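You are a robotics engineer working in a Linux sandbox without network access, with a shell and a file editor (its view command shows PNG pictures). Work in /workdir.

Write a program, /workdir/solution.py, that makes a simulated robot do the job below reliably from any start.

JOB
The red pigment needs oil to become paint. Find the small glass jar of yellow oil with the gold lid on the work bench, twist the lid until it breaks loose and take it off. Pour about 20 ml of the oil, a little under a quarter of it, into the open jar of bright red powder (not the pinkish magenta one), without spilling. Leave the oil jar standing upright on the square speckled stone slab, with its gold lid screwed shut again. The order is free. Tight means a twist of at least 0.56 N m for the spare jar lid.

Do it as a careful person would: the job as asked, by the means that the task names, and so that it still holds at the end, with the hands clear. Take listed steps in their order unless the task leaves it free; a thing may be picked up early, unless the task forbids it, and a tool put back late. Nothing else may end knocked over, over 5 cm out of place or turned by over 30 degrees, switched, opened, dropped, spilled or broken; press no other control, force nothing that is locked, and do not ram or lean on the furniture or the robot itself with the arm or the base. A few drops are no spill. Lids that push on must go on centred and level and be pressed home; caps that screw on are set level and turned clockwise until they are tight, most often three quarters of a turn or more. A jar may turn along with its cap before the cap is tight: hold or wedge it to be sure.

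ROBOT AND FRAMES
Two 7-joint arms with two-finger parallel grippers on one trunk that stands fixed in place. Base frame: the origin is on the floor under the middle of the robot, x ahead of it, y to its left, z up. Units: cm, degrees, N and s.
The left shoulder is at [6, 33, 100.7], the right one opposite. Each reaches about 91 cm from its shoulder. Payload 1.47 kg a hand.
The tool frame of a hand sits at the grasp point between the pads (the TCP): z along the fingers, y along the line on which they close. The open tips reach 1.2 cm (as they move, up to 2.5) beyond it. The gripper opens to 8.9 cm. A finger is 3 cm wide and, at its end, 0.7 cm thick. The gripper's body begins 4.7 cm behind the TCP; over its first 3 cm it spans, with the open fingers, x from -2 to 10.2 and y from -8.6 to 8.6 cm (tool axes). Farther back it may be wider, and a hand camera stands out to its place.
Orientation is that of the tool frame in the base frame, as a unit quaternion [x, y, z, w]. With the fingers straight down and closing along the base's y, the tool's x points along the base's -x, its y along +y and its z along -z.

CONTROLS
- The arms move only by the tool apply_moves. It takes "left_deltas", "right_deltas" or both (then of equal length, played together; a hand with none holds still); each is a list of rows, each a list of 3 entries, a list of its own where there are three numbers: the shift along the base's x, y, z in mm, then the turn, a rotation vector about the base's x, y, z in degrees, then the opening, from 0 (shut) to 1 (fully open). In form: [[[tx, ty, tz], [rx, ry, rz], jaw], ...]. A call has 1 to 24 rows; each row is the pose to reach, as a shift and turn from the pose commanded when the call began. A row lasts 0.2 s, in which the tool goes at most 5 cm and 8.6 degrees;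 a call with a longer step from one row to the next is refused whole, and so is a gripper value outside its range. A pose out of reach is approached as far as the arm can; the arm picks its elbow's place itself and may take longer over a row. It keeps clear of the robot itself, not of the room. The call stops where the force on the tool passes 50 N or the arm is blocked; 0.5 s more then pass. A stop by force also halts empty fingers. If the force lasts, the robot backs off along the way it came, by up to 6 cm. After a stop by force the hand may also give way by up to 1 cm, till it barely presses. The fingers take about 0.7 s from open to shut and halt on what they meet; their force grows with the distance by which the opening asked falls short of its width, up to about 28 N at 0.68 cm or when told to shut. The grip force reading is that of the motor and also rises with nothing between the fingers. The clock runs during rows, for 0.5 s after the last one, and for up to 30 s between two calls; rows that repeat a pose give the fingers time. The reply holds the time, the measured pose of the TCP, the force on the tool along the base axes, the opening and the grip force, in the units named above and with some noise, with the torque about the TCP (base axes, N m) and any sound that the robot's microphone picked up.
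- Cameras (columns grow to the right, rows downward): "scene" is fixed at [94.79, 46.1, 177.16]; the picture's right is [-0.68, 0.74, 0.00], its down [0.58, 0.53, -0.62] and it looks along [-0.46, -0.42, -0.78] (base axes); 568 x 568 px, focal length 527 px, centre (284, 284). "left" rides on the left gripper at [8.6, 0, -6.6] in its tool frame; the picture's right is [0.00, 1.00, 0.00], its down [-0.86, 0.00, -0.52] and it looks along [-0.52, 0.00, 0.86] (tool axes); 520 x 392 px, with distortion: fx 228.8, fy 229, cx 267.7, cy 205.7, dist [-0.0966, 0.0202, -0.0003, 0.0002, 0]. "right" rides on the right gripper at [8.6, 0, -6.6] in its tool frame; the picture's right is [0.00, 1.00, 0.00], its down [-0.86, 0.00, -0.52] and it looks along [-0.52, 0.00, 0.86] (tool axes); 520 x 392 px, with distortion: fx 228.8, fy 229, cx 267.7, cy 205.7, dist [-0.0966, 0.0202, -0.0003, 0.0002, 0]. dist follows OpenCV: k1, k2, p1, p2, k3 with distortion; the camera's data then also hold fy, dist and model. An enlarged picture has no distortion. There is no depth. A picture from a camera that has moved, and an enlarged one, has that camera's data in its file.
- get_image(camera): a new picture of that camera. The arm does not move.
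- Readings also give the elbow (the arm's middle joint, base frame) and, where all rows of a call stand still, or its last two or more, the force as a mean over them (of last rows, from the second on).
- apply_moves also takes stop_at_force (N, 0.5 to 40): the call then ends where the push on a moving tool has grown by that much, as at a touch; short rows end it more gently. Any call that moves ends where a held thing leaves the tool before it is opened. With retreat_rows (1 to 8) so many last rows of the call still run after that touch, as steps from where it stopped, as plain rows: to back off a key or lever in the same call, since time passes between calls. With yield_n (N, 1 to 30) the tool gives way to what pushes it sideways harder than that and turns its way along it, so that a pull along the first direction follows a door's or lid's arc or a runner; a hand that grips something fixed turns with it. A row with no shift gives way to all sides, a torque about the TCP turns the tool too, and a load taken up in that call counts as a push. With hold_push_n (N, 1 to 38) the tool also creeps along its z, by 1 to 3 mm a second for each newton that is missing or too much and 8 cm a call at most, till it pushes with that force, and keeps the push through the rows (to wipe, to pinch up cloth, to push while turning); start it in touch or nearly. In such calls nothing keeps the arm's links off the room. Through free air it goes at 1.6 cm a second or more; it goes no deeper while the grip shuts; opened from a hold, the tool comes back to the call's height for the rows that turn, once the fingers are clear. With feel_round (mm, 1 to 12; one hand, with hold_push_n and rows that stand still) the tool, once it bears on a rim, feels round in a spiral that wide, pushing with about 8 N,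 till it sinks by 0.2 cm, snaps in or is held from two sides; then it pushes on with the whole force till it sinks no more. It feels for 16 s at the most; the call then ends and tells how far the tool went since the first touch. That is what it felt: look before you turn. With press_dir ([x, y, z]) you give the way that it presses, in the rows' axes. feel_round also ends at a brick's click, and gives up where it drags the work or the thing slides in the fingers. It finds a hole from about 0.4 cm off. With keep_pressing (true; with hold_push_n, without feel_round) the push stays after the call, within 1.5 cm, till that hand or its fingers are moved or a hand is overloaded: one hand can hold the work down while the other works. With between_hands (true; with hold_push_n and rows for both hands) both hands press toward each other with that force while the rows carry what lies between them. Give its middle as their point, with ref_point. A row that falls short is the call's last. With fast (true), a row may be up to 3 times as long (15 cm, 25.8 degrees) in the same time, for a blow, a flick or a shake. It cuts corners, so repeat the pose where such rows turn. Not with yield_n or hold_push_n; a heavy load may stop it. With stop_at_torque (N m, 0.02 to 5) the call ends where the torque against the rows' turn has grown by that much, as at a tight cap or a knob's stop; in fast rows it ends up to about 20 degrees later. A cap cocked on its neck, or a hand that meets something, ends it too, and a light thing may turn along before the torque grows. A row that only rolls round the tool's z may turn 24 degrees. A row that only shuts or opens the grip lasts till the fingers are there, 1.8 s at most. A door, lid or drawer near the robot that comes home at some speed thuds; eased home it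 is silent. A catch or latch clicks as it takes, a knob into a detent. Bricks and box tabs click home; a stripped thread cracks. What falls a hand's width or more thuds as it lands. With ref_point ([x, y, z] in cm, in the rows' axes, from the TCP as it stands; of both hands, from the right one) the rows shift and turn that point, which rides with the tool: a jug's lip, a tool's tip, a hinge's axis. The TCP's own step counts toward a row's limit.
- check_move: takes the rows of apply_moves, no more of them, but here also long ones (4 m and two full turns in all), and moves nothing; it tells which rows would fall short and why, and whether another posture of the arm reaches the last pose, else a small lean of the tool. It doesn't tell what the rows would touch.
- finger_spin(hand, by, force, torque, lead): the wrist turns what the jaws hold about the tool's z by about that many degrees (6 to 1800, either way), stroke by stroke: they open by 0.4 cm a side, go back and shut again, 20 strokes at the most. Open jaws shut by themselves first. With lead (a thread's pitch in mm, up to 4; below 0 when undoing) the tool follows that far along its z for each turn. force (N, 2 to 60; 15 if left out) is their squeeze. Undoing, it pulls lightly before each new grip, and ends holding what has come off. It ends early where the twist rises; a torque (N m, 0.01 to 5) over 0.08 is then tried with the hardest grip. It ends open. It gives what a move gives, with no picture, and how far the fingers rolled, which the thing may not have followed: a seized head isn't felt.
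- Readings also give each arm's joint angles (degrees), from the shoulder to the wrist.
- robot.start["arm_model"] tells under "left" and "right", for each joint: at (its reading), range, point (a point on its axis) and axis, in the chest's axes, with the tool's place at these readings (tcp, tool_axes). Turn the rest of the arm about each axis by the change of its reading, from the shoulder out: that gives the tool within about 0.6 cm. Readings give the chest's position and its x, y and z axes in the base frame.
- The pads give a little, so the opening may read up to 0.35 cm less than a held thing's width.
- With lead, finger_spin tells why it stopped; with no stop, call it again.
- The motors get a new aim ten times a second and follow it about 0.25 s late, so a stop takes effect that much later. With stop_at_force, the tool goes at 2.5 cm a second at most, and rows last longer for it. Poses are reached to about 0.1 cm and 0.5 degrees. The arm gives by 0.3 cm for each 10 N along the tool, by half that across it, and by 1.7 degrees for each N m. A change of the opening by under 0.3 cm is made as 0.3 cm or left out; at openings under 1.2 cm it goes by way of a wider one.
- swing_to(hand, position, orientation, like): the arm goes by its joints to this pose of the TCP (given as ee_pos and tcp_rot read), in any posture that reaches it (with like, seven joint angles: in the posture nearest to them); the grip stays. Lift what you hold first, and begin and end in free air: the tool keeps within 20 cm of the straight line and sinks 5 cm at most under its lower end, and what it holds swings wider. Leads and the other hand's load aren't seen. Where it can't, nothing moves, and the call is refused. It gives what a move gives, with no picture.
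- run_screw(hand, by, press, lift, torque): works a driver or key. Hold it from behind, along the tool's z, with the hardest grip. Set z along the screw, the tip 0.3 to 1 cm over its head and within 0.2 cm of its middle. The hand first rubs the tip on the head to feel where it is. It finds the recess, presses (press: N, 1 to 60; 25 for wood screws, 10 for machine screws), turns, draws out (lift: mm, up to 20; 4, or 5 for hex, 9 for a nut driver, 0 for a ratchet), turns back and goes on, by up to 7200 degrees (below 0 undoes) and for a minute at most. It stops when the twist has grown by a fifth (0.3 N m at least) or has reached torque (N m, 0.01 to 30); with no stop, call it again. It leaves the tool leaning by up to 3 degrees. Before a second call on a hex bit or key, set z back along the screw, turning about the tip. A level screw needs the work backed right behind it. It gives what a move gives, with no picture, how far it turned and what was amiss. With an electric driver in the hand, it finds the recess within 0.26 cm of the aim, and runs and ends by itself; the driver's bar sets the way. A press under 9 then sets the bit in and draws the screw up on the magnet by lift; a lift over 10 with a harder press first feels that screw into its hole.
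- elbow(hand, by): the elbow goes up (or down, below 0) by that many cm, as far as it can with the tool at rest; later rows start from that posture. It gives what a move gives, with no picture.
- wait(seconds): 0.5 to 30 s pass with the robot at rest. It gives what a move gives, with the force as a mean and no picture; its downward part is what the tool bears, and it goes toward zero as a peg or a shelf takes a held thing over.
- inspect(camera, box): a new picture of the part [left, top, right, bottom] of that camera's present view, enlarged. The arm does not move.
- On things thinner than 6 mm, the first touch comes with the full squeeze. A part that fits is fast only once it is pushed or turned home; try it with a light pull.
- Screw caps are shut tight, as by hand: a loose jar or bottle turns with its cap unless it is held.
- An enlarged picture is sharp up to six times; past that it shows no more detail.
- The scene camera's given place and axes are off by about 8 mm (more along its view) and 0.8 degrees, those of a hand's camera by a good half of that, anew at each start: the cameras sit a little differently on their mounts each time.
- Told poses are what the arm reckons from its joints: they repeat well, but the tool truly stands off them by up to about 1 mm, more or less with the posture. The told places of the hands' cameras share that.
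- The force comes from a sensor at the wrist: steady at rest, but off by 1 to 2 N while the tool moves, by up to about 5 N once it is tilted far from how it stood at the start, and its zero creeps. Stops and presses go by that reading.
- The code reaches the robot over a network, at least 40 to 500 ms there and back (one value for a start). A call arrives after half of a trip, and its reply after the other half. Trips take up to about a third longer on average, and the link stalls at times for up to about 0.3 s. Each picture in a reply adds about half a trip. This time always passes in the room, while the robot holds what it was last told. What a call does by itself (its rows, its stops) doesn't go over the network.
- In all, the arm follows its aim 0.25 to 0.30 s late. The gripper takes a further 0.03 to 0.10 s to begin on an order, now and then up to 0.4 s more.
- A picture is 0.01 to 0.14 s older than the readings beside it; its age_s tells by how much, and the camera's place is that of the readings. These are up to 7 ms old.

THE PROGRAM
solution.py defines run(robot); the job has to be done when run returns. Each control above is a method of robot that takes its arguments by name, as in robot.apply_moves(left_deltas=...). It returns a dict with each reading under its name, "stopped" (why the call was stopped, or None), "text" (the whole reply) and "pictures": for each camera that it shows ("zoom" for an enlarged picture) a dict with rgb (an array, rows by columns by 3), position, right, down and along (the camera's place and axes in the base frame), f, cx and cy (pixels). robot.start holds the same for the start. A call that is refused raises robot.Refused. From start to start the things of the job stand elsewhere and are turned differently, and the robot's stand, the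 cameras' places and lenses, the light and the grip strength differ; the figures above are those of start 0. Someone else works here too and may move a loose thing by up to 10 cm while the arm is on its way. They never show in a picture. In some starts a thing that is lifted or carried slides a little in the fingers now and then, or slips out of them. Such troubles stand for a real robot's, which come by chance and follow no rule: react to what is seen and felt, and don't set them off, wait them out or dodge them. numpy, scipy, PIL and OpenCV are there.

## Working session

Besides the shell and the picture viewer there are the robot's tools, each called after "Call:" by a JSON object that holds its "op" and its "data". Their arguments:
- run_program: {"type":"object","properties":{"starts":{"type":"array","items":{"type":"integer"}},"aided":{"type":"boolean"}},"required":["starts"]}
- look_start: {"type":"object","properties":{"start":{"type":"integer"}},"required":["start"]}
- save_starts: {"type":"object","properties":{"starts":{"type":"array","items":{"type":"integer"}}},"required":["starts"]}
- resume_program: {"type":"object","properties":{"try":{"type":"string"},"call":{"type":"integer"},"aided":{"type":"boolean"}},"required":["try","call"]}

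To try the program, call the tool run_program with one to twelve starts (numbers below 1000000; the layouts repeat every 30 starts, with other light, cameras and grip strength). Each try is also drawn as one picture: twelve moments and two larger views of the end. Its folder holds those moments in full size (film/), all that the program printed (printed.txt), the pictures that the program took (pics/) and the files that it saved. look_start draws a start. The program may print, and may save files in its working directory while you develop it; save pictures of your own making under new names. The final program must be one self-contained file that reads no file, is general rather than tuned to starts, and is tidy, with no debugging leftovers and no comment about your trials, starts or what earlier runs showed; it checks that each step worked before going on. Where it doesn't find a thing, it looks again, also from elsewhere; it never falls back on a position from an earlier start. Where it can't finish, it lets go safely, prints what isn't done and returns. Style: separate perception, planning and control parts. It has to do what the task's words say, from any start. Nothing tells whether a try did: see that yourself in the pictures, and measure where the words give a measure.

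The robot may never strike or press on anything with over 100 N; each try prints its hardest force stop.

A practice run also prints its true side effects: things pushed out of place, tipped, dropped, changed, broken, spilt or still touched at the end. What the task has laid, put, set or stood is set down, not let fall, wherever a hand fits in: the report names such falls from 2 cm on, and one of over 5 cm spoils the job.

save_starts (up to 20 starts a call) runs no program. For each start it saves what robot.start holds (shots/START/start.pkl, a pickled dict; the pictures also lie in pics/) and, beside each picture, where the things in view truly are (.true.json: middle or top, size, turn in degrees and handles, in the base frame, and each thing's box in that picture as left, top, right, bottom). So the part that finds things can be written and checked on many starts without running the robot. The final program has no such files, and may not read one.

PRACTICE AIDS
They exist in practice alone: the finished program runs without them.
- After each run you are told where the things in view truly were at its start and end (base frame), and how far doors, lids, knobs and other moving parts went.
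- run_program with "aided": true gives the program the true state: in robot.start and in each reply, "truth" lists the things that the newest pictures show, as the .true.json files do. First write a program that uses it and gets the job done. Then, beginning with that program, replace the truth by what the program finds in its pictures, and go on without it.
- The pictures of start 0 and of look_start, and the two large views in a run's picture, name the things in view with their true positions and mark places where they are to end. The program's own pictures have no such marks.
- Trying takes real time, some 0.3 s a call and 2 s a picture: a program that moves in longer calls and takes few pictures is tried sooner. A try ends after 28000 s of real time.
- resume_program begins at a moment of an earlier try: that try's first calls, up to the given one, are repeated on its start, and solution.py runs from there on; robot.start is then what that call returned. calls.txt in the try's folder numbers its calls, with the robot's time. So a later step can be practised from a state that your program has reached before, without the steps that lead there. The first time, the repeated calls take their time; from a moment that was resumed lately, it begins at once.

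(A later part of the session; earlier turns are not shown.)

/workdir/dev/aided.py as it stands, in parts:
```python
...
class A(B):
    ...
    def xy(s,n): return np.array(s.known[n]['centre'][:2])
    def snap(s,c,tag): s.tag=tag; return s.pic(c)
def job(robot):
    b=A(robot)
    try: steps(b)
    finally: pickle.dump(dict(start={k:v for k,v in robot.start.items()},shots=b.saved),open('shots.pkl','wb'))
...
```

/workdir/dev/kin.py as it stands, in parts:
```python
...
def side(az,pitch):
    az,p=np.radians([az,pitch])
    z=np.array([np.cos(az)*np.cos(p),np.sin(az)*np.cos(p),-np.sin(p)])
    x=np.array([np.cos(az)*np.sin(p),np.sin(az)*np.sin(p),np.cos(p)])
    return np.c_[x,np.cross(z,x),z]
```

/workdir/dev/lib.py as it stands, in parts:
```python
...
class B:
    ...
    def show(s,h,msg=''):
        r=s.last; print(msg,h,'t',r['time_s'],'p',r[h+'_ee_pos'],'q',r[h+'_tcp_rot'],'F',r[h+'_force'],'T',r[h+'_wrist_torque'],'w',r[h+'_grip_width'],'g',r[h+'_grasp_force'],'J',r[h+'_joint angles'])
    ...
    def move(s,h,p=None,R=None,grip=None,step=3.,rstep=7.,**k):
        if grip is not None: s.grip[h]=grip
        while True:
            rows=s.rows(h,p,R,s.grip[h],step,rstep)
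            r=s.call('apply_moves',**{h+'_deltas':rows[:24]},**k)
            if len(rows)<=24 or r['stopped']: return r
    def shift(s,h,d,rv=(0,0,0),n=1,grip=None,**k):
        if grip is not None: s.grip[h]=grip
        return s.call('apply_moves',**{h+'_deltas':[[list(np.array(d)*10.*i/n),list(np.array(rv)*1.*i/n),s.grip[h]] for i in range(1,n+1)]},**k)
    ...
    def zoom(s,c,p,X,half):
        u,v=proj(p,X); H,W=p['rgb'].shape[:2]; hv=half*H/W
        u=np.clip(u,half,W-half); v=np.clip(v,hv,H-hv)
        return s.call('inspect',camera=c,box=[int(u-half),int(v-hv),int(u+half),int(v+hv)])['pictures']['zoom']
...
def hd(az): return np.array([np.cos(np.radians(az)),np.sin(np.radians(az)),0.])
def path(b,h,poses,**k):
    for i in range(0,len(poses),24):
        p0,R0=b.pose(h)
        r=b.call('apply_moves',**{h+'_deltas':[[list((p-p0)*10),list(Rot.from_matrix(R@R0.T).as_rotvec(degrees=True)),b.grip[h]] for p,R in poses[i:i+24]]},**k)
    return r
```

Call:
{"op": "run_program", "data": {"starts": [1,3], "aided": true}}

```text
start 1: the program ran to its end; ended at 134 s after 86 calls; force stops 0; side effects: none; picture: runs/011_start1/film.png
truly, at the start (base frame, cm): spare jar middle [55.2, -9.1, 90.3], turned 23.0 degrees; red pigment jar middle [46.6, -25.0, 91.7], turned -180.0 degrees; granite grinding slab middle [62.0, 34.6, 87.0], turned -5.0 degrees; spare jar lid middle [55.2, -9.1, 94.3], turned 23.0 degrees
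truly, at the end (base frame, cm): spare jar middle [62.0, 34.6, 92.3], turned 78.0 degrees; red pigment jar middle [46.6, -25.0, 91.7], turned -180.0 degrees; granite grinding slab middle [62.0, 34.6, 87.0], turned -5.0 degrees; spare jar lid middle [62.0, 34.6, 96.3], turned 83.0 degrees; porcelain muller middle [58.5, 51.0, 91.1], turned -90.0 degrees; pigment spoon middle [65.0, 17.5, 86.7], turned 5.0 degrees; dish of linseed oil middle [69.5, 51.5, 87.5], turned -90.0 degrees; left hot plate heat dial middle [84.8, 42.5, 90.3], turned to 210.0 degrees (shut 210.0, open 0.0); weighing dish middle [45.0, 49.0, 87.5], turned -90.0 degrees; right hot plate heat dial middle [84.8, 22.5, 90.3], turned to 210.0 degrees (shut 210.0, open 0.0); open empty jar middle [80.5, 58.0, 90.3], turned -90.0 degrees; water bath pan middle [92.7, 38.1, 97.6], turned -140.0 degrees; red-stained jar lid middle [64.7, -8.7, 86.5], turned 90.0 degrees; navy jar lid middle [68.4, 3.1, 86.5], turned -90.0 degrees; mug of ochre chips middle [68.0, 70.0, 90.0], turned 110.0 degrees; hot plate middle [97.5, 32.5, 90.2], turned -90.0 degrees
truly, parts that move: left hot plate heat dial turns from 210 (shut) to 0 (open) degrees: 210 at the start, 210 to 210 on the way, 210 at the end; right hot plate heat dial turns from 210 (shut) to 0 (open) degrees: 210 at the start, 210 to 210 on the way, 210 at the end
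, 'yaw': 135.0, 'tilt': 0, 'foot_top_z': [94.3, 95.3]}
45 right t 63.4 p [41.8, -22.49, 110.33] q [0.735, 0.102, 0.406, -0.534] F [0.7, -0.3, -2.0] T [-0.07, -0.05, 0.08] w 6.65 g 26.6 J [7.7, -42.0, -22.8, 158.4, 81.2, 62.8, -73.3]
72 right t 67.0 p [41.86, -22.69, 103.08] q [0.718, -0.064, 0.264, -0.641] F [0.8, -0.5, -1.6] T [-0.11, -0.04, 0.1] w 6.65 g 27.4 J [10.2, -27.9, -31.6, 161.1, 85.3, 71.8, -64.4]
  STOP 54 apply_moves stopped in row 13 (right hand): the force on the tool changed by as much as was asked; the commanded pose now 
set right t 85.7 p [43.6, 1.53, 90.82] q [0.669, 0.349, 0.582, -0.302] F [0.6, -0.4, -0.2] T [-0.07, 0.04, 0.1] w 6.65 g 26.8 J [14.7, 3.5, 19.9, 152.0, 156.3, 58.5, -171.5]
{'name': 'spare jar', 'centre': [44.0, 2.1, 90.3], 'size': [6.7, 6.7, 8.6], 'yaw': 35.0, 'tilt': 0, 'foot_top_z': [86.0, 94.6]}
lid off [-0.09 -0.01  1.72] {'name': 'spare jar lid', 'centre': [42.0, 20.0, 104.3], 'size': [6.2, 6.1, 1.0], 'yaw': 81.0, 'tilt': 0, 'foot_top_z': [103.7, 104.8]}
  STOP 65 apply_moves stopped in row 15 (left hand): the force on the tool changed by as much as was asked; the commanded pose now l
touch left t 98.8 p [44.06, 2.18, 96.4] q [0.609, 0.793, -0.001, -0.001] F [-0.1, 0.5, 0.5] T [-0.05, -0.1, -0.02] w 6.04 g 25.3 J [33.1, 4.1, 6.0, 112.6, -0.3, 63.5, 144.2]
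{'name': 'spare jar lid', 'centre': [44.0, 2.1, 94.6], 'size': [6.2, 6.1, 1.0], 'yaw': 131.0, 'tilt': 0, 'foot_top_z': [94.1, 95.1]}
  STOP 66 apply_moves stopped in row 23 (left hand): the torque grew by the amount asked; the commanded pose is now the measured one
screw left t 105.0 p [44.08, 2.17, 96.08] q [0.994, 0.113, 0.001, 0.002] F [0.0, 0.4, 0.0] T [-0.07, -0.09, -0.1] w 6.04 g 25.5 J [29.6, 4.1, 9.6, 113.3, -0.7, 62.5, 52.4]
{'name': 'spare jar lid', 'centre': [44.0, 2.1, 94.3], 'size': [6.2, 6.1, 1.0], 'yaw': 39.0, 'tilt': 0, 'foot_top_z': [93.8, 94.8]}
grip left t 122.7 p [44.08, 2.0, 92.25] q [0.934, -0.332, 0.123, 0.045] F [-0.4, -0.1, -0.3] T [-0.01, -0.08, 0.01] w 6.61 g 27.5 J [37.0, -2.2, 2.1, 132.2, 0.2, 35.0, -0.2]
  STOP 83 apply_moves stopped in row 11 (left hand): the force on the tool changed by as much as was asked; the commanded pose now l
down left t 131.0 p [62.06, 34.62, 94.31] q [0.992, 0.013, 0.129, -0.004] F [-0.3, 0.1, -2.1] T [-0.01, -0.08, 0.0] w 6.54 g 26.5 J [14.3, 9.1, -16.5, 115.1, 3.5, 41.4, -2.5]
{'name': 'spare jar', 'centre': [62.0, 34.6, 92.3], 'size': [6.7, 6.7, 8.6], 'yaw': 78.0, 'tilt': 0, 'foot_top_z': [88.0, 96.6]}

start 3: the program ran to its end; ended at 177 s after 90 calls; force stops 0; side effects: none; picture: runs/011_start3/film.png
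truly, at the start (base frame, cm): spare jar middle [57.4, -35.3, 90.3], turned 57.0 degrees; red pigment jar middle [84.8, -40.5, 91.7], turned 111.0 degrees; granite grinding slab middle [71.5, 28.5, 87.0], turned -87.0 degrees; spare jar lid middle [57.4, -35.3, 94.3], turned 57.0 degrees; pigment spoon middle [70.0, 12.5, 86.7], turned 5.0 degrees; navy jar lid middle [73.4, -1.9, 86.5], turned -90.0 degrees
truly, at the end (base frame, cm): spare jar middle [71.6, 28.4, 92.3], turned 131.0 degrees; red pigment jar middle [84.8, -40.5, 91.7], turned 111.0 degrees; granite grinding slab middle [71.5, 28.5, 87.0], turned -87.0 degrees; spare jar lid middle [71.6, 28.4, 96.3], turned 141.0 degrees; porcelain muller middle [63.5, 46.0, 91.1], turned -90.0 degrees; pigment spoon middle [70.0, 12.5, 86.7], turned 5.0 degrees; left hot plate heat dial middle [89.9, 37.5, 90.3], turned to 210.0 degrees (shut 210.0, open 0.0); right hot plate heat dial middle [89.9, 17.5, 90.3], turned to 210.0 degrees (shut 210.0, open 0.0); dish of linseed oil middle [74.5, 46.5, 87.5], turned -90.0 degrees; water bath pan middle [97.7, 33.0, 97.6], turned -140.0 degrees; open empty jar middle [85.5, 53.0, 90.3], turned -90.0 degrees; weighing dish middle [50.0, 44.0, 87.5], turned -90.0 degrees; hot plate middle [102.5, 27.5, 90.2], turned -90.0 degrees; navy jar lid middle [73.4, -1.9, 86.5], turned -90.0 degrees; red-stained jar lid middle [69.7, -13.8, 86.5], turned 90.0 degrees; blue-stained jar lid middle [80.5, -2.6, 86.5], turned 90.0 degrees
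truly, parts that move: left hot plate heat dial turns from 210 (shut) to 0 (open) degrees: 210 at the start, 210 to 210 on the way, 210 at the end; right hot plate heat dial turns from 210 (shut) to 0 (open) degrees: 210 at the start, 210 to 210 on the way, 210 at the end
 w 6.68 g 28.1 J [-18.2, 55.2, -13.2, 46.7, 94.4, 92.4, -55.9]
72 right t 85.5 p [79.78, -38.63, 103.05] q [0.719, -0.029, 0.236, -0.653] F [-2.0, 3.0, 2.6] T [-0.71, 0.25, -0.42] w 6.68 g 28.2 J [-18.7, 62.6, -13.4, 46.4, 98.4, 95.8, -35.8]
set right t 108.8 p [45.67, -0.66, 90.65] q [0.652, 0.379, 0.568, -0.329] F [-1.9, 3.1, 3.6] T [-0.61, 0.32, -0.43] w 6.68 g 27.9 J [19.9, 5.8, 6.3, 149.9, 141.1, 62.1, -165.5]
{'name': 'spare jar', 'centre': [46.1, 0.0, 90.3], 'size': [6.7, 6.7, 8.6], 'yaw': 99.0, 'tilt': 0, 'foot_top_z': [86.0, 94.6]}
lid off [0.07 0.01 1.56] {'name': 'spare jar lid', 'centre': [44.2, 18.0, 104.4], 'size': [6.2, 6.1, 1.0], 'yaw': 148.0, 'tilt': 1, 'foot_top_z': [103.8, 104.9]}
  STOP 65 apply_moves stopped in row 14 (left hand): the force on the tool changed by as much as was asked; the commanded pose now l
touch left t 125.1 p [46.04, 0.05, 96.23] q [0.576, 0.818, 0.001, 0.002] F [-0.4, -0.2, 0.7] T [0.0, -0.01, 0.0] w 6.2 g 28.0 J [34.7, 9.4, 5.2, 106.4, -1.0, 64.1, 149.9]
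{'name': 'spare jar lid', 'centre': [46.0, 0.1, 94.6], 'size': [6.2, 6.1, 1.0], 'yaw': -162.0, 'tilt': 0, 'foot_top_z': [94.1, 95.1]}
screw left t 132.5 p [46.13, 0.12, 95.86] q [0.995, 0.095, 0.003, 0.003] F [0.1, -0.1, 4.5] T [0.1, 0.06, 0.52] w 6.16 g 27.2 J [27.7, 9.6, 12.4, 107.0, -2.3, 63.2, 51.9]
{'name': 'spare jar lid', 'centre': [46.1, 0.1, 94.3], 'size': [6.2, 6.1, 1.0], 'yaw': 107.0, 'tilt': 0, 'foot_top_z': [93.8, 94.8]}
  STOP 70 apply_moves stopped in row 3 (left hand): the torque grew by the amount asked; the commanded pose is now the measured one
screw left t 141.3 p [46.09, -0.01, 95.6] q [0.595, 0.803, -0.002, 0.004] F [-0.5, 0.8, 1.5] T [0.03, 0.06, -0.3] w 6.04 g 27.6 J [33.9, 9.7, 5.9, 107.1, -0.8, 62.9, 146.9]
{'name': 'spare jar lid', 'centre': [46.1, 0.0, 94.3], 'size': [6.2, 6.1, 1.0], 'yaw': 107.0, 'tilt': 0, 'foot_top_z': [93.8, 94.8]}
grip left t 162.3 p [46.05, 0.05, 92.08] q [0.934, -0.334, 0.122, 0.044] F [-0.4, -0.1, -0.7] T [-0.02, -0.03, 0.03] w 6.64 g 27.6 J [27.1, 3.0, 12.4, 126.4, -1.1, 35.7, 0.9]
  STOP 87 apply_moves stopped in row 11 (left hand): the force on the tool changed by as much as was asked; the commanded pose now l
down left t 172.4 p [71.54, 28.43, 94.1] q [0.991, -0.035, 0.132, 0.005] F [-0.7, -0.9, -2.2] T [0.14, -0.11, 0.04] w 6.64 g 28.2 J [7.3, 26.7, -4.0, 90.3, 2.5, 47.9, -1.6]
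{'name': 'spare jar', 'centre': [71.6, 28.4, 92.3], 'size': [6.7, 6.7, 8.6], 'yaw': 131.0, 'tilt': 0, 'foot_top_z': [88.0, 96.6]}
```

```bash
cd /workdir; cat > solution.py <<'E'
import sys, contextlib; sys.path.insert(0,'/workdir/dev')
from aided import job
def run(robot):
    with open('log.txt','w') as f, contextlib.redirect_stdout(f): job(robot)
E
grep -h "SLIDE\|MOVED\|was moved" runs/011*/printed.txt
```

```text
  MOVED 3 5.6 dried dye root [76.2, -23.8, 95.2] [75.2, -23.2, 95.1]
  MOVED 3 5.6 dried dye root [75.2, -23.2, 95.1] [75.6, -23.3, 95.1]
  MOVED 3 5.6 dried dye root [75.6, -23.3, 95.1] [76.4, -22.8, 95.1]
  MOVED 3 5.6 dried dye root [76.4, -22.8, 95.1] [76.2, -23.8, 95.2]
  MOVED 3 5.6 dried dye root [76.2, -23.8, 95.2] [76.8, -23.8, 95.1]
  MOVED 4 7.5 dried dye root [76.8, -23.8, 95.1] [75.2, -23.2, 95.1]
  MOVED 4 7.5 dried dye root [75.2, -23.2, 95.1] [75.6, -23.3, 95.1]
  MOVED 4 7.5 dried dye root [75.6, -23.3, 95.1] [76.4, -22.8, 95.1]
  MOVED 4 7.5 dried dye root [76.4, -22.8, 95.1] [76.2, -23.8, 95.2]
```

Call:
{"op": "run_program", "data": {"starts": [0,2,7,9,11,13,17,22,25,28], "aided": true}}

```text
start 0: the program ran to its end; ended at 146 s after 86 calls; force stops 0; side effects: none; picture: runs/012_start0/film.png
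truly, at the start (base frame, cm): spare jar middle [43.3, -22.9, 90.3], turned 86.0 degrees; red pigment jar middle [56.4, -28.1, 91.7], turned -155.0 degrees; granite grinding slab middle [73.1, 33.5, 87.0], turned -175.0 degrees; spare jar lid middle [43.3, -22.9, 94.3], turned 86.0 degrees
truly, at the end (base frame, cm): spare jar middle [73.2, 33.4, 92.3], turned 150.0 degrees; red pigment jar middle [56.4, -28.1, 91.7], turned -155.0 degrees; granite grinding slab middle [73.1, 33.5, 87.0], turned -175.0 degrees; spare jar lid middle [73.2, 33.4, 96.3], turned 159.0 degrees; left hot plate heat dial middle [89.8, 42.5, 90.3], turned to 210.0 degrees (shut 210.0, open 0.0); right hot plate heat dial middle [89.8, 22.5, 90.3], turned to 210.0 degrees (shut 210.0, open 0.0); pigment spoon middle [70.0, 17.5, 86.7], turned 5.0 degrees; porcelain muller middle [63.5, 51.0, 91.1], turned -90.0 degrees; dish of linseed oil middle [74.5, 51.5, 87.5], turned -90.0 degrees; water bath pan middle [97.7, 38.1, 97.6], turned -140.0 degrees; open empty jar middle [85.5, 58.0, 90.3], turned -90.0 degrees; hot plate middle [102.5, 32.5, 90.2], turned -90.0 degrees; weighing dish middle [50.0, 49.0, 87.5], turned -90.0 degrees; navy jar lid middle [73.4, 3.1, 86.5], turned -90.0 degrees; blue-stained jar lid middle [80.5, 2.4, 86.5], turned 90.0 degrees; red-stained jar lid middle [69.7, -8.7, 86.5], turned 90.0 degrees
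truly, parts that move: left hot plate heat dial turns from 210 (shut) to 0 (open) degrees: 210 at the start, 210 to 210 on the way, 210 at the end; right hot plate heat dial turns from 210 (shut) to 0 (open) degrees: 210 at the start, 210 to 210 on the way, 210 at the end

start 2: the program ran to its end; ended at 156 s after 90 calls; force stops 0; side effects: oil dish was pushed out of place; slab was pushed out of place; muller was pushed out of place; picture: runs/012_start2/film.png
truly, at the start (base frame, cm): spare jar middle [46.6, -9.0, 90.3], turned -36.0 degrees; red pigment jar middle [73.2, -18.3, 91.7], turned -90.0 degrees; granite grinding slab middle [68.7, 34.3, 87.0], turned -173.0 degrees; spare jar lid middle [46.6, -9.0, 94.3], turned -36.0 degrees
truly, at the end (base frame, cm): spare jar middle [67.8, 33.0, 90.3], turned 29.0 degrees; red pigment jar middle [73.2, -18.3, 91.7], turned -90.0 degrees; granite grinding slab middle [73.7, 46.0, 87.0], turned 175.0 degrees; spare jar lid middle [67.8, 33.0, 94.3], turned 29.0 degrees; pigment spoon middle [70.0, 17.5, 86.7], turned 5.0 degrees; left hot plate heat dial middle [89.9, 42.5, 90.3], turned to 210.0 degrees (shut 210.0, open 0.0); right hot plate heat dial middle [89.9, 22.5, 90.3], turned to 210.0 degrees (shut 210.0, open 0.0); porcelain muller middle [64.8, 59.9, 91.1], turned -49.0 degrees; weighing dish middle [50.0, 49.0, 87.5], turned -90.0 degrees; water bath pan middle [97.7, 38.0, 97.6], turned -140.0 degrees; dish of linseed oil middle [76.5, 60.0, 87.5], turned -50.0 degrees; open empty jar middle [85.6, 58.2, 90.3], turned -90.0 degrees; navy jar lid middle [73.4, 3.1, 86.5], turned -90.0 degrees; hot plate middle [102.5, 32.5, 90.2], turned -90.0 degrees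; red-stained jar lid middle [69.7, -8.8, 86.5], turned 90.0 degrees; mug of ochre chips middle [73.0, 70.0, 90.0], turned 110.0 degrees
truly, parts that move: left hot plate heat dial turns from 210 (shut) to 0 (open) degrees: 210 at the start, 210 to 210 on the way, 210 at the end; right hot plate heat dial turns from 210 (shut) to 0 (open) degrees: 210 at the start, 210 to 210 on the way, 210 at the end

start 7: the program ran to its end; ended at 137 s after 86 calls; force stops 0; side effects: none; picture: runs/012_start7/film.png
truly, at the start (base frame, cm): spare jar middle [34.7, -10.2, 90.3], turned 8.0 degrees; red pigment jar middle [68.2, -28.3, 91.7], turned -90.0 degrees; granite grinding slab middle [65.4, 24.9, 87.0], turned -84.0 degrees; spare jar lid middle [34.7, -10.2, 94.3], turned 8.0 degrees
truly, at the end (base frame, cm): spare jar middle [65.4, 24.9, 92.3], turned 39.0 degrees; red pigment jar middle [68.2, -28.3, 91.7], turned -90.0 degrees; granite grinding slab middle [65.4, 24.9, 87.0], turned -84.0 degrees; spare jar lid middle [65.4, 24.9, 96.3], turned 49.0 degrees; porcelain muller middle [58.5, 41.0, 91.1], turned -90.0 degrees; dish of linseed oil middle [69.5, 41.5, 87.5], turned -90.0 degrees; left hot plate heat dial middle [84.9, 32.5, 90.3], turned to 210.0 degrees (shut 210.0, open 0.0); pigment spoon middle [65.0, 7.5, 86.7], turned 5.0 degrees; right hot plate heat dial middle [84.9, 12.5, 90.3], turned to 210.0 degrees (shut 210.0, open 0.0); weighing dish middle [45.0, 39.0, 87.5], turned -90.0 degrees; water bath pan middle [92.7, 28.0, 97.6], turned -140.0 degrees; open empty jar middle [80.5, 48.0, 90.3], turned -90.0 degrees; red-stained jar lid middle [64.7, -18.8, 86.5], turned 90.0 degrees; hot plate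 middle [97.5, 22.5, 90.2], turned -90.0 degrees; navy jar lid middle [68.4, -6.9, 86.5], turned -90.0 degrees; violet pigment jar middle [72.0, -20.8, 91.7], turned -90.0 degrees
truly, parts that move: right hot plate heat dial turns from 210 (shut) to 0 (open) degrees: 210 at the start, 210 to 210 on the way, 210 at the end; left hot plate heat dial turns from 210 (shut) to 0 (open) degrees: 210 at the start, 210 to 210 on the way, 210 at the end

start 9: the program ran to its end; ended at 139 s after 91 calls; force stops 0; side effects: none; picture: runs/012_start9/film.png
truly, at the start (base frame, cm): spare jar middle [32.6, -28.0, 90.3], turned -20.0 degrees; red pigment jar middle [46.0, -19.7, 91.7], turned 167.0 degrees; granite grinding slab middle [70.2, 24.2, 87.0], turned 78.0 degrees; spare jar lid middle [32.6, -28.0, 94.3], turned -20.0 degrees
truly, at the end (base frame, cm): spare jar middle [70.3, 24.1, 92.3], turned 45.0 degrees; red pigment jar middle [46.0, -19.7, 91.7], turned 167.0 degrees; granite grinding slab middle [70.2, 24.2, 87.0], turned 78.0 degrees; spare jar lid middle [70.3, 24.1, 96.3], turned 53.0 degrees; left hot plate heat dial middle [84.9, 32.5, 90.3], turned to 210.0 degrees (shut 210.0, open 0.0); right hot plate heat dial middle [84.9, 12.5, 90.3], turned to 210.0 degrees (shut 210.0, open 0.0); dish of linseed oil middle [69.5, 41.5, 87.5], turned -90.0 degrees; porcelain muller middle [58.5, 41.0, 91.1], turned -90.0 degrees; pigment spoon middle [65.0, 7.5, 86.7], turned 5.0 degrees; water bath pan middle [92.7, 28.0, 97.6], turned -140.0 degrees; open empty jar middle [80.5, 48.0, 90.3], turned -90.0 degrees; hot plate middle [97.5, 22.5, 90.2], turned -90.0 degrees; weighing dish middle [45.0, 39.0, 87.5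], turned -90.0 degrees; navy jar lid middle [68.4, -6.9, 86.5], turned -90.0 degrees; blue-stained jar lid middle [75.5, -7.6, 86.5], turned 90.0 degrees; red-stained jar lid middle [64.7, -18.8, 86.5], turned 90.0 degrees
truly, parts that move: right hot plate heat dial turns from 210 (shut) to 0 (open) degrees: 210 at the start, 210 to 210 on the way, 210 at the end; left hot plate heat dial turns from 210 (shut) to 0 (open) degrees: 210 at the start, 210 to 210 on the way, 210 at the end

start 11: the program ran to its end; ended at 128 s after 86 calls; force stops 0; side effects: none; picture: runs/012_start11/film.png
truly, at the start (base frame, cm): spare jar middle [32.6, -7.6, 90.3], turned -18.0 degrees; red pigment jar middle [47.4, -32.3, 91.7], turned -106.0 degrees; granite grinding slab middle [66.5, 23.5, 87.0], turned -87.0 degrees; spare jar lid middle [32.6, -7.6, 94.3], turned -18.0 degrees
truly, at the end (base frame, cm): spare jar middle [66.6, 23.4, 92.3], turned 8.0 degrees; red pigment jar middle [47.4, -32.3, 91.7], turned -106.0 degrees; granite grinding slab middle [66.5, 23.5, 87.0], turned -87.0 degrees; spare jar lid middle [66.6, 23.4, 96.3], turned 18.0 degrees; porcelain muller middle [58.5, 41.0, 91.1], turned -90.0 degrees; pigment spoon middle [65.0, 7.5, 86.7], turned 5.0 degrees; left hot plate heat dial middle [84.9, 32.5, 90.3], turned to 210.0 degrees (shut 210.0, open 0.0); right hot plate heat dial middle [84.9, 12.5, 90.3], turned to 210.0 degrees (shut 210.0, open 0.0); dish of linseed oil middle [69.5, 41.5, 87.5], turned -90.0 degrees; water bath pan middle [92.7, 28.0, 97.6], turned -140.0 degrees; open empty jar middle [80.5, 48.0, 90.3], turned -90.0 degrees; weighing dish middle [45.0, 39.0, 87.5], turned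 -90.0 degrees; red-stained jar lid middle [64.7, -18.8, 86.5], turned 90.0 degrees; hot plate middle [97.5, 22.5, 90.2], turned -90.0 degrees; navy jar lid middle [68.4, -6.9, 86.5], turned -90.0 degrees; violet pigment jar middle [72.0, -20.8, 91.7], turned -90.0 degrees
truly, parts that move: right hot plate heat dial turns from 210 (shut) to 0 (open) degrees: 210 at the start, 210 to 210 on the way, 210 at the end; left hot plate heat dial turns from 210 (shut) to 0 (open) degrees: 210 at the start, 210 to 210 on the way, 210 at the end

start 13: the program ran to its end; ended at 159 s after 90 calls; force stops 0; side effects: none; picture: runs/012_start13/film.png
truly, at the start (base frame, cm): spare jar middle [55.4, -38.4, 90.3], turned 132.0 degrees; red pigment jar middle [73.2, -23.3, 91.7], turned -90.0 degrees; granite grinding slab middle [70.0, 26.2, 87.0], turned -91.0 degrees; pigment spoon middle [70.0, 12.5, 86.7], turned 5.0 degrees; navy jar lid middle [73.4, -1.9, 86.5], turned -90.0 degrees; red-stained jar lid middle [69.7, -13.7, 86.5], turned 90.0 degrees; violet-stained jar lid middle [77.1, -8.2, 86.5], turned 90.0 degrees; violet pigment jar middle [77.0, -15.8, 91.7], turned -90.0 degrees; blue-stained jar lid middle [80.5, -2.6, 86.5], turned 90.0 degrees
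truly, at the end (base frame, cm): spare jar middle [69.9, 26.2, 92.3], turned -146.0 degrees; red pigment jar middle [73.2, -23.3, 91.7], turned -90.0 degrees; granite grinding slab middle [70.0, 26.2, 87.0], turned -91.0 degrees; spare jar lid middle [69.9, 26.2, 96.3], turned -140.0 degrees; pigment spoon middle [70.0, 12.5, 86.7], turned 5.0 degrees; porcelain muller middle [63.5, 46.0, 91.1], turned -90.0 degrees; right hot plate heat dial middle [89.8, 17.5, 90.3], turned to 210.0 degrees (shut 210.0, open 0.0); left hot plate heat dial middle [89.8, 37.5, 90.3], turned to 210.0 degrees (shut 210.0, open 0.0); dish of linseed oil middle [74.5, 46.5, 87.5], turned -90.0 degrees; water bath pan middle [97.7, 33.1, 97.6], turned -140.0 degrees; weighing dish middle [50.0, 44.0, 87.5], turned -90.0 degrees; navy jar lid middle [73.4, -1.9, 86.5], turned -90.0 degrees; open empty jar middle [85.5, 53.0, 90.3], turned -90.0 degrees; hot plate middle [102.5, 27.5, 90.2], turned -90.0 degrees; blue-stained jar lid middle [80.5, -2.6, 86.5], turned 90.0 degrees; red-stained jar lid middle [69.7, -13.7, 86.5], turned 90.0 degrees
truly, parts that move: left hot plate heat dial turns from 210 (shut) to 0 (open) degrees: 210 at the start, 210 to 210 on the way, 210 at the end; right hot plate heat dial turns from 210 (shut) to 0 (open) degrees: 210 at the start, 210 to 210 on the way, 210 at the end

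start 17: the program ran to its end; ended at 150 s after 86 calls; force stops 0; side effects: none; picture: runs/012_start17/film.png
truly, at the start (base frame, cm): spare jar middle [39.2, -31.9, 90.3], turned 14.0 degrees; red pigment jar middle [73.2, -23.3, 91.7], turned -90.0 degrees; granite grinding slab middle [71.5, 28.5, 87.0], turned -87.0 degrees; spare jar lid middle [39.2, -31.9, 94.3], turned 14.0 degrees
truly, at the end (base frame, cm): spare jar middle [71.6, 28.6, 92.3], turned 93.0 degrees; red pigment jar middle [73.2, -23.3, 91.7], turned -90.0 degrees; granite grinding slab middle [71.5, 28.5, 87.0], turned -87.0 degrees; spare jar lid middle [71.6, 28.6, 96.3], turned 103.0 degrees; porcelain muller middle [63.5, 46.0, 91.1], turned -90.0 degrees; pigment spoon middle [70.0, 12.5, 86.7], turned 5.0 degrees; left hot plate heat dial middle [89.9, 37.5, 90.3], turned to 210.0 degrees (shut 210.0, open 0.0); right hot plate heat dial middle [89.9, 17.5, 90.3], turned to 210.0 degrees (shut 210.0, open 0.0); dish of linseed oil middle [74.5, 46.5, 87.5], turned -90.0 degrees; water bath pan middle [97.7, 33.0, 97.6], turned -140.0 degrees; open empty jar middle [85.5, 53.0, 90.3], turned -90.0 degrees; weighing dish middle [50.0, 44.0, 87.5], turned -90.0 degrees; hot plate middle [102.5, 27.5, 90.2], turned -90.0 degrees; navy jar lid middle [73.4, -1.9, 86.5], turned -90.0 degrees; blue-stained jar lid middle [80.5, -2.6, 86.5], turned 90.0 degrees; red-stained jar lid middle [69.7, -13.8, 86.5], turned 90.0 degrees
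truly, parts that move: left hot plate heat dial turns from 210 (shut) to 0 (open) degrees: 210 at the start, 210 to 210 on the way, 210 at the end; right hot plate heat dial turns from 210 (shut) to 0 (open) degrees: 210 at the start, 210 to 210 on the way, 210 at the end

start 22: the program ran to its end; ended at 138 s after 87 calls; force stops 0; side effects: none; picture: runs/012_start22/film.png
truly, at the start (base frame, cm): spare jar middle [48.3, 6.5, 90.3], turned -129.0 degrees; red pigment jar middle [57.1, -25.2, 91.7], turned 172.0 degrees; granite grinding slab middle [61.5, 26.8, 87.0], turned -96.0 degrees; spare jar lid middle [48.3, 6.5, 94.3], turned -129.0 degrees; weighing dish middle [50.0, 44.0, 87.5], turned -90.0 degrees
truly, at the end (base frame, cm): spare jar middle [61.5, 26.9, 92.3], turned -109.0 degrees; red pigment jar middle [57.1, -25.2, 91.7], turned 172.0 degrees; granite grinding slab middle [61.5, 26.8, 87.0], turned -96.0 degrees; spare jar lid middle [61.5, 26.9, 96.3], turned -97.0 degrees; porcelain muller middle [63.5, 46.0, 91.1], turned -90.0 degrees; pigment spoon middle [70.0, 12.5, 86.7], turned 5.0 degrees; weighing dish middle [50.0, 44.0, 87.5], turned -90.0 degrees; dish of linseed oil middle [74.5, 46.5, 87.5], turned -90.0 degrees; right hot plate heat dial middle [89.8, 17.5, 90.3], turned to 210.0 degrees (shut 210.0, open 0.0); left hot plate heat dial middle [89.8, 37.5, 90.3], turned to 210.0 degrees (shut 210.0, open 0.0); navy jar lid middle [73.4, -1.9, 86.5], turned -90.0 degrees; red-stained jar lid middle [69.7, -13.7, 86.5], turned 90.0 degrees; open empty jar middle [85.5, 53.0, 90.3], turned -90.0 degrees; mortar middle [48.6, 61.0, 90.5], turned -60.0 degrees; pestle middle [45.7,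 62.9, 95.4], turned -34.0 degrees; blue-stained jar lid middle [80.5, -2.6, 86.5], turned 90.0 degrees
truly, parts that move: right hot plate heat dial turns from 210 (shut) to 0 (open) degrees: 210 at the start, 210 to 210 on the way, 210 at the end; left hot plate heat dial turns from 210 (shut) to 0 (open) degrees: 210 at the start, 210 to 210 on the way, 210 at the end

start 25: the program ran to its end; ended at 157 s after 87 calls; force stops 0; side effects: none; picture: runs/012_start25/film.png
truly, at the start (base frame, cm): spare jar middle [53.3, 1.2, 90.3], turned -10.0 degrees; red pigment jar middle [73.2, -28.3, 91.7], turned -90.0 degrees; granite grinding slab middle [74.2, 23.6, 87.0], turned 97.0 degrees; spare jar lid middle [53.3, 1.2, 94.3], turned -10.0 degrees
truly, at the end (base frame, cm): spare jar middle [74.2, 23.5, 92.3], turned 14.0 degrees; red pigment jar middle [73.2, -28.3, 91.7], turned -90.0 degrees; granite grinding slab middle [74.2, 23.6, 87.0], turned 97.0 degrees; spare jar lid middle [74.2, 23.5, 96.3], turned 24.0 degrees; left hot plate heat dial middle [89.9, 32.5, 90.3], turned to 210.0 degrees (shut 210.0, open 0.0); right hot plate heat dial middle [89.9, 12.5, 90.3], turned to 210.0 degrees (shut 210.0, open 0.0); pigment spoon middle [70.0, 7.5, 86.7], turned 5.0 degrees; porcelain muller middle [63.5, 41.0, 91.1], turned -90.0 degrees; dish of linseed oil middle [74.5, 41.5, 87.5], turned -90.0 degrees; water bath pan middle [97.7, 28.0, 97.6], turned -140.0 degrees; open empty jar middle [85.5, 48.0, 90.3], turned -90.0 degrees; hot plate middle [102.5, 22.5, 90.2], turned -90.0 degrees; weighing dish middle [50.0, 39.0, 87.5], turned -90.0 degrees; navy jar lid middle [73.4, -6.9, 86.5], turned -90.0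 degrees; blue-stained jar lid middle [80.5, -7.6, 86.5], turned 90.0 degrees; red-stained jar lid middle [69.7, -18.8, 86.5], turned 90.0 degrees
truly, parts that move: right hot plate heat dial turns from 210 (shut) to 0 (open) degrees: 210 at the start, 210 to 210 on the way, 210 at the end; left hot plate heat dial turns from 210 (shut) to 0 (open) degrees: 210 at the start, 210 to 210 on the way, 210 at the end

start 28: the program ran to its end; ended at 174 s after 88 calls; force stops 0; side effects: none; picture: runs/012_start28/film.png
truly, at the start (base frame, cm): spare jar middle [64.6, 3.7, 90.3], turned -20.0 degrees; red pigment jar middle [54.4, -6.5, 91.7], turned 82.0 degrees; granite grinding slab middle [70.1, 34.5, 87.0], turned -86.0 degrees
truly, at the end (base frame, cm): spare jar middle [70.2, 34.5, 92.3], turned 6.0 degrees; red pigment jar middle [54.4, -6.5, 91.7], turned 82.0 degrees; granite grinding slab middle [70.1, 34.5, 87.0], turned -86.0 degrees; spare jar lid middle [70.2, 34.5, 96.3], turned 15.0 degrees; porcelain muller middle [63.5, 51.0, 91.1], turned -90.0 degrees; dish of linseed oil middle [74.5, 51.5, 87.5], turned -90.0 degrees; pigment spoon middle [70.0, 17.5, 86.7], turned 5.0 degrees; left hot plate heat dial middle [89.9, 42.5, 90.3], turned to 210.0 degrees (shut 210.0, open 0.0); right hot plate heat dial middle [89.9, 22.5, 90.3], turned to 210.0 degrees (shut 210.0, open 0.0); weighing dish middle [50.0, 49.0, 87.5], turned -90.0 degrees; water bath pan middle [97.7, 38.0, 97.6], turned -140.0 degrees; open empty jar middle [85.5, 58.0, 90.3], turned -90.0 degrees; hot plate middle [102.5, 32.5, 90.2], turned -90.0 degrees; navy jar lid middle [73.4, 3.1, 86.5], turned -90.0 degrees; mug of ochre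 chips middle [73.0, 70.0, 90.0], turned 110.0 degrees; blue-stained jar lid middle [80.5, 2.4, 86.5], turned 90.0 degrees
truly, parts that move: right hot plate heat dial turns from 210 (shut) to 0 (open) degrees: 210 at the start, 210 to 210 on the way, 210 at the end; left hot plate heat dial turns from 210 (shut) to 0 (open) degrees: 210 at the start, 210 to 210 on the way, 210 at the end
```

```bash
cd /workdir; for d in runs/012*; do echo $d; grep -v "^grip\|^pre \|^45 \|^72 \|^{\|^turned\|^screw\|^touch\|^down\|^set \|the force on the tool changed\|torque grew" $d/log.txt | cut -c1-220; done
```

```text
runs/012_start0
W [46  0] 60 jar [ 43.3 -22.9] red [ 56.4 -28.1]
lid off [ 0.04 -0.03  1.72] {'name': 'spare jar lid', 'centre': [44.1, 18.0, 104.2], 'size': [6.2, 6.1, 1.0], 'yaw': 161.0, 'tilt': 0, 'foot_top_z': [103.7, 104.7]}
runs/012_start11
W [46  0] 60 jar [32.6 -7.6] red [ 47.4 -32.3]
lid off [-0.08  0.04  1.62] {'name': 'spare jar lid', 'centre': [44.0, 17.9, 104.4], 'size': [6.2, 6.1, 1.0], 'yaw': 29.0, 'tilt': 0, 'foot_top_z': [103.9, 104.9]}
runs/012_start13
W [46  0] 60 jar [ 55.4 -38.4] red [ 73.2 -23.3]
lid off [-0.04  0.02  1.57] {'name': 'spare jar lid', 'centre': [44.0, 17.9, 104.4], 'size': [6.2, 6.1, 1.0], 'yaw': -132.0, 'tilt': 0, 'foot_top_z': [103.9, 104.9]}
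runs/012_start17
W [46  0] 60 jar [ 39.2 -31.9] red [ 73.2 -23.3]
  SLIDE call 10 t 17.6 held since 12.5 right spare jar by [-0.98  0.03  1.77] tilt 0 w 6.59 z [86.0, 94.7]
lid off [ 0.07 -0.06  1.66] {'name': 'spare jar lid', 'centre': [43.4, 17.8, 104.4], 'size': [6.2, 6.1, 1.0], 'yaw': 108.0, 'tilt': 0, 'foot_top_z': [103.9, 104.9]}
runs/012_start2
W [46  0] 60 jar [46.6 -9. ] red [ 73.2 -18.3]
  SLIDE call 10 t 15.6 held since 12.3 right spare jar by [-0.63  0.04  1.75] tilt 0 w 6.61 z [86.0, 94.6]
  SLIDE call 51 t 88.0 held since 59.9 right spare jar by [-0.12  0.05 -0.2 ] tilt 1 w 6.53 z [103.8, 112.5]
lid off [0.09 0.01 1.75] {'name': 'spare jar lid', 'centre': [43.8, 18.0, 104.3], 'size': [6.2, 6.1, 1.0], 'yaw': 23.0, 'tilt': 1, 'foot_top_z': [103.8, 104.9]}
  SLIDE call 84 t 145.9 held since 143.3 left spare jar by [-0.82 -0.03  2.93] tilt 0 w 6.03 z [86.8, 95.4]
  MOVED 85 150.2 granite grinding slab [68.7, 34.3, 87.0] [73.7, 46.0, 87.0]
  MOVED 85 150.2 porcelain muller [63.5, 51.0, 91.1] [64.8, 59.9, 91.1]
  SLIDE call 85 t 150.2 held since 143.3 left spare jar by [-0.47  0.19 -0.09] tilt 7 w 6.03 z [86.2, 95.6]
runs/012_start22
W [46  0] 60 jar [48.3  6.5] red [ 57.1 -25.2]
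  MOVED 44 61.5 dried dye root [80.6, -28.3, 95.1] [81.2, -28.8, 95.2]
  MOVED 45 64.1 dried dye root [81.2, -28.8, 95.2] [80.6, -28.3, 95.1]
  MOVED 45 64.1 dried dye root [80.6, -28.3, 95.1] [81.2, -28.8, 95.2]
  SLIDE call 45 t 64.1 held since 55.7 right spare jar by [-0.13  0.25  0.14] tilt 45 w 6.69 z [103.9, 115.7]
  SLIDE call 50 t 77.9 held since 55.7 right spare jar by [ 0.16 -0.14 -0.01] tilt 0 w 6.69 z [105.0, 113.6]
  MOVED 51 77.9 dried dye root [81.2, -28.8, 95.2] [80.6, -28.3, 95.1]
  MOVED 51 77.9 dried dye root [80.6, -28.3, 95.1] [81.2, -28.8, 95.2]
  SLIDE call 52 t 81.0 held since 55.7 right spare jar by [-0.17 -0.07 -0.14] tilt 0 w 6.64 z [103.9, 112.5]
lid off [-0.03  0.    1.64] {'name': 'spare jar lid', 'centre': [43.8, 18.1, 104.4], 'size': [6.2, 6.1, 1.0], 'yaw': -86.0, 'tilt': 0, 'foot_top_z': [103.9, 104.9]}
runs/012_start25
W [46  0] 60 jar [53.3  1.2] red [ 73.2 -28.3]
  SLIDE call 37 t 61.8 held since 56.6 left spare jar lid by [ 0.    0.14 -0.37] tilt 1 w 6.05 z [104.2, 105.3]
  SLIDE call 43 t 71.6 held since 63.8 right spare jar by [-0.25 -0.02 -0.05] tilt 2 w 6.52 z [104.7, 113.5]
lid off [-0.03  0.03  1.24] {'name': 'spare jar lid', 'centre': [44.0, 17.9, 104.7], 'size': [6.2, 6.1, 1.0], 'yaw': 34.0, 'tilt': 0, 'foot_top_z': [104.1, 105.2]}
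runs/012_start28
W [42  6] 60 jar [64.6  3.7] red [54.4 -6.5]
lid off [-0.04 -0.    1.81] {'name': 'spare jar lid', 'centre': [40.0, 24.0, 104.2], 'size': [6.2, 6.1, 1.0], 'yaw': 19.0, 'tilt': 0, 'foot_top_z': [103.7, 104.7]}
runs/012_start7
W [46  0] 60 jar [ 34.7 -10.2] red [ 68.2 -28.3]
lid off [-0.12  0.    1.67] {'name': 'spare jar lid', 'centre': [44.1, 18.0, 104.3], 'size': [6.2, 6.1, 1.0], 'yaw': 59.0, 'tilt': 0, 'foot_top_z': [103.8, 104.8]}
runs/012_start9
W [42  2] 50 jar [ 32.6 -28. ] red [ 46.  -19.7]
  MOVED 51 77.0 dried dye root [75.6, -33.3, 95.1] [76.2, -33.8, 95.2]
lid off [-0.01 -0.02  1.72] {'name': 'spare jar lid', 'centre': [40.0, 19.8, 104.3], 'size': [6.2, 6.1, 1.0], 'yaw': 63.0, 'tilt': 0, 'foot_top_z': [103.8, 104.8]}
```

```bash
cd /workdir; sed -n 30,42p runs/011_start1/calls.txt; cat > solution.py <<'E'
import sys, contextlib; sys.path.insert(0,'/workdir/dev')
from aided import *
def run(robot):
  with open('log.txt','w') as f, contextlib.redirect_stdout(f):
    st=pickle.load(open('/workdir/shots/1/start.pkl','rb'))
    robot.start['arm_model']=st['arm_model']
    b=A(robot); b.known.update({t['name']:t for t in json.load(open('/workdir/shots/1/pics/000_scene.true.json'))['things'] if t['name'] not in b.known})
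    try: go(b)
    finally: pickle.dump(dict(shots=b.saved),open('shots.pkl','wb'))
def campose(X,az,elev,dist,pitch):
    "camera at dist from X, seen from azimuth az+180; tool side(az,pitch)"
    R=side(az,pitch); c=np.array(X)-dist*(hd(az)*np.cos(np.radians(elev))-np.array([0,0,np.sin(np.radians(elev))]))
    return c-R@[8.6,0,-6.6],R
def go(b):
    b.show('left'); b.show('right')
    b.move('left',[42,20,88.2]); b.shift('left',[0,0,0],grip=1); b.shift('left',[0,0,25],n=8)
    J=b.xy('spare jar'); az=55; d=hd(az)
    b.shift('right',[0,0,0],grip=1)
    for back,up in ((0,0),(0,3),(1.5,3),(0,6),(3,7),(8,0),(16,0)):
        b.move('right',np.r_[J,90.7+up]-d*(0.8+back),side(az,8)); pr=b.snap('right','r%s_%s'%(back,up))
        b.zoom('right',pr,np.r_[J,92 if back>5 else 93.3],130*9/(9+back+up*.8))
    b.shift('right',[0,0,20],n=6); b.shift('right',[0,-10,0],n=6)
    for a,elev,dist,pitch in ((-30,90,9,70),(-30,90,14,70),(-30,90,22,70),(30,90,9,70),(-80,90,9,70)):
        b.move('left',[44,2,118],side(a,pitch))
        b.move('left',*campose(np.r_[J,94.6],a,elev,dist,pitch),stop_at_force=5); pr=b.snap('left','l%s_%s'%(a,dist))
        b.zoom('left',pr,np.r_[J,94.6],130*9/dist)
    b.move('left',[44,22,118],side(0,80))
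    red=b.xy('red pigment jar')
    for a,elev,dist,pitch in ((55,20,25,8),(55,45,18,15),(55,70,16,30),(55,90,14,55),(55,90,24,55)):
        b.move('right',*campose(np.r_[red,94.6]+[0,0,0],a,elev,dist,pitch),stop_at_force=5); pr=b.snap('right','red%s_%s'%(elev,dist))
        b.zoom('right',pr,np.r_[red,93],150*14/dist)
E
```

```text
30 42.1 s apply_moves
31 46.8 s apply_moves
32 49.4 s apply_moves
33 51.7 s apply_moves
34 51.8 s get_image
35 52.0 s get_image
36 53.3 s apply_moves
37 55.1 s apply_moves
38 55.2 s get_image
39 55.4 s inspect
40 57.7 s apply_moves
41 57.9 s get_image
42 60.9 s apply_moves
```

Call:
{"op": "resume_program", "data": {"try": "011_start1", "call": 38, "aided": true}}

```text
start 1: the program ran to its end; ended at 167 s after 63 calls; force stops 0; side effects: none; picture: runs/013_start1/film.png
truly, at the start (base frame, cm): spare jar middle [55.2, -9.1, 90.3], turned 23.0 degrees; red pigment jar middle [46.6, -25.0, 91.7], turned -180.0 degrees; granite grinding slab middle [62.0, 34.6, 87.0], turned -5.0 degrees; spare jar lid middle [55.2, -9.1, 94.3], turned 23.0 degrees
truly, at the end (base frame, cm): spare jar middle [44.1, 2.1, 90.3], turned 40.0 degrees; red pigment jar middle [46.6, -25.0, 91.7], turned -180.0 degrees; granite grinding slab middle [62.0, 34.6, 87.0], turned -5.0 degrees; lilac tissue middle [64.9, -30.3, 86.0], its own corners [[62.7, -22.6, 86.0], [57.6, -33.4, 86.0], [67.1, -37.9, 86.0], [72.2, -27.1, 86.0]], 100% lying open; white tissue middle [64.7, -32.4, 86.1], its own corners [[61.8, -25.0, 86.1], [57.7, -36.2, 86.0], [67.5, -39.8, 86.0], [71.6, -28.6, 86.2]], 100% lying open; spare jar lid middle [42.0, 20.0, 86.5], turned 81.0 degrees; pencil middle [67.1, -24.2, 86.3], turned 157.0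 degrees; dried dye root middle [75.6, -23.3, 95.1], turned -115.0 degrees; dried dye root middle [76.2, -23.8, 95.2], turned -119.0 degrees; ochre pigment jar middle [74.4, -22.8, 91.8], turned -90.0 degrees; red-stained jar lid middle [64.7, -8.7, 86.5], turned 90.0 degrees; violet pigment jar middle [72.0, -10.8, 91.7], turned -90.0 degrees; pigment spoon middle [65.0, 17.5, 86.7], turned 5.0 degrees; magenta pigment jar middle [78.5, -16.6, 91.7], turned -90.0 degrees; weighing dish middle [45.0, 49.0, 87.5], turned -90.0 degrees; wax lump middle [85.3, -24.2, 95.9], turned -90.0 degrees
```

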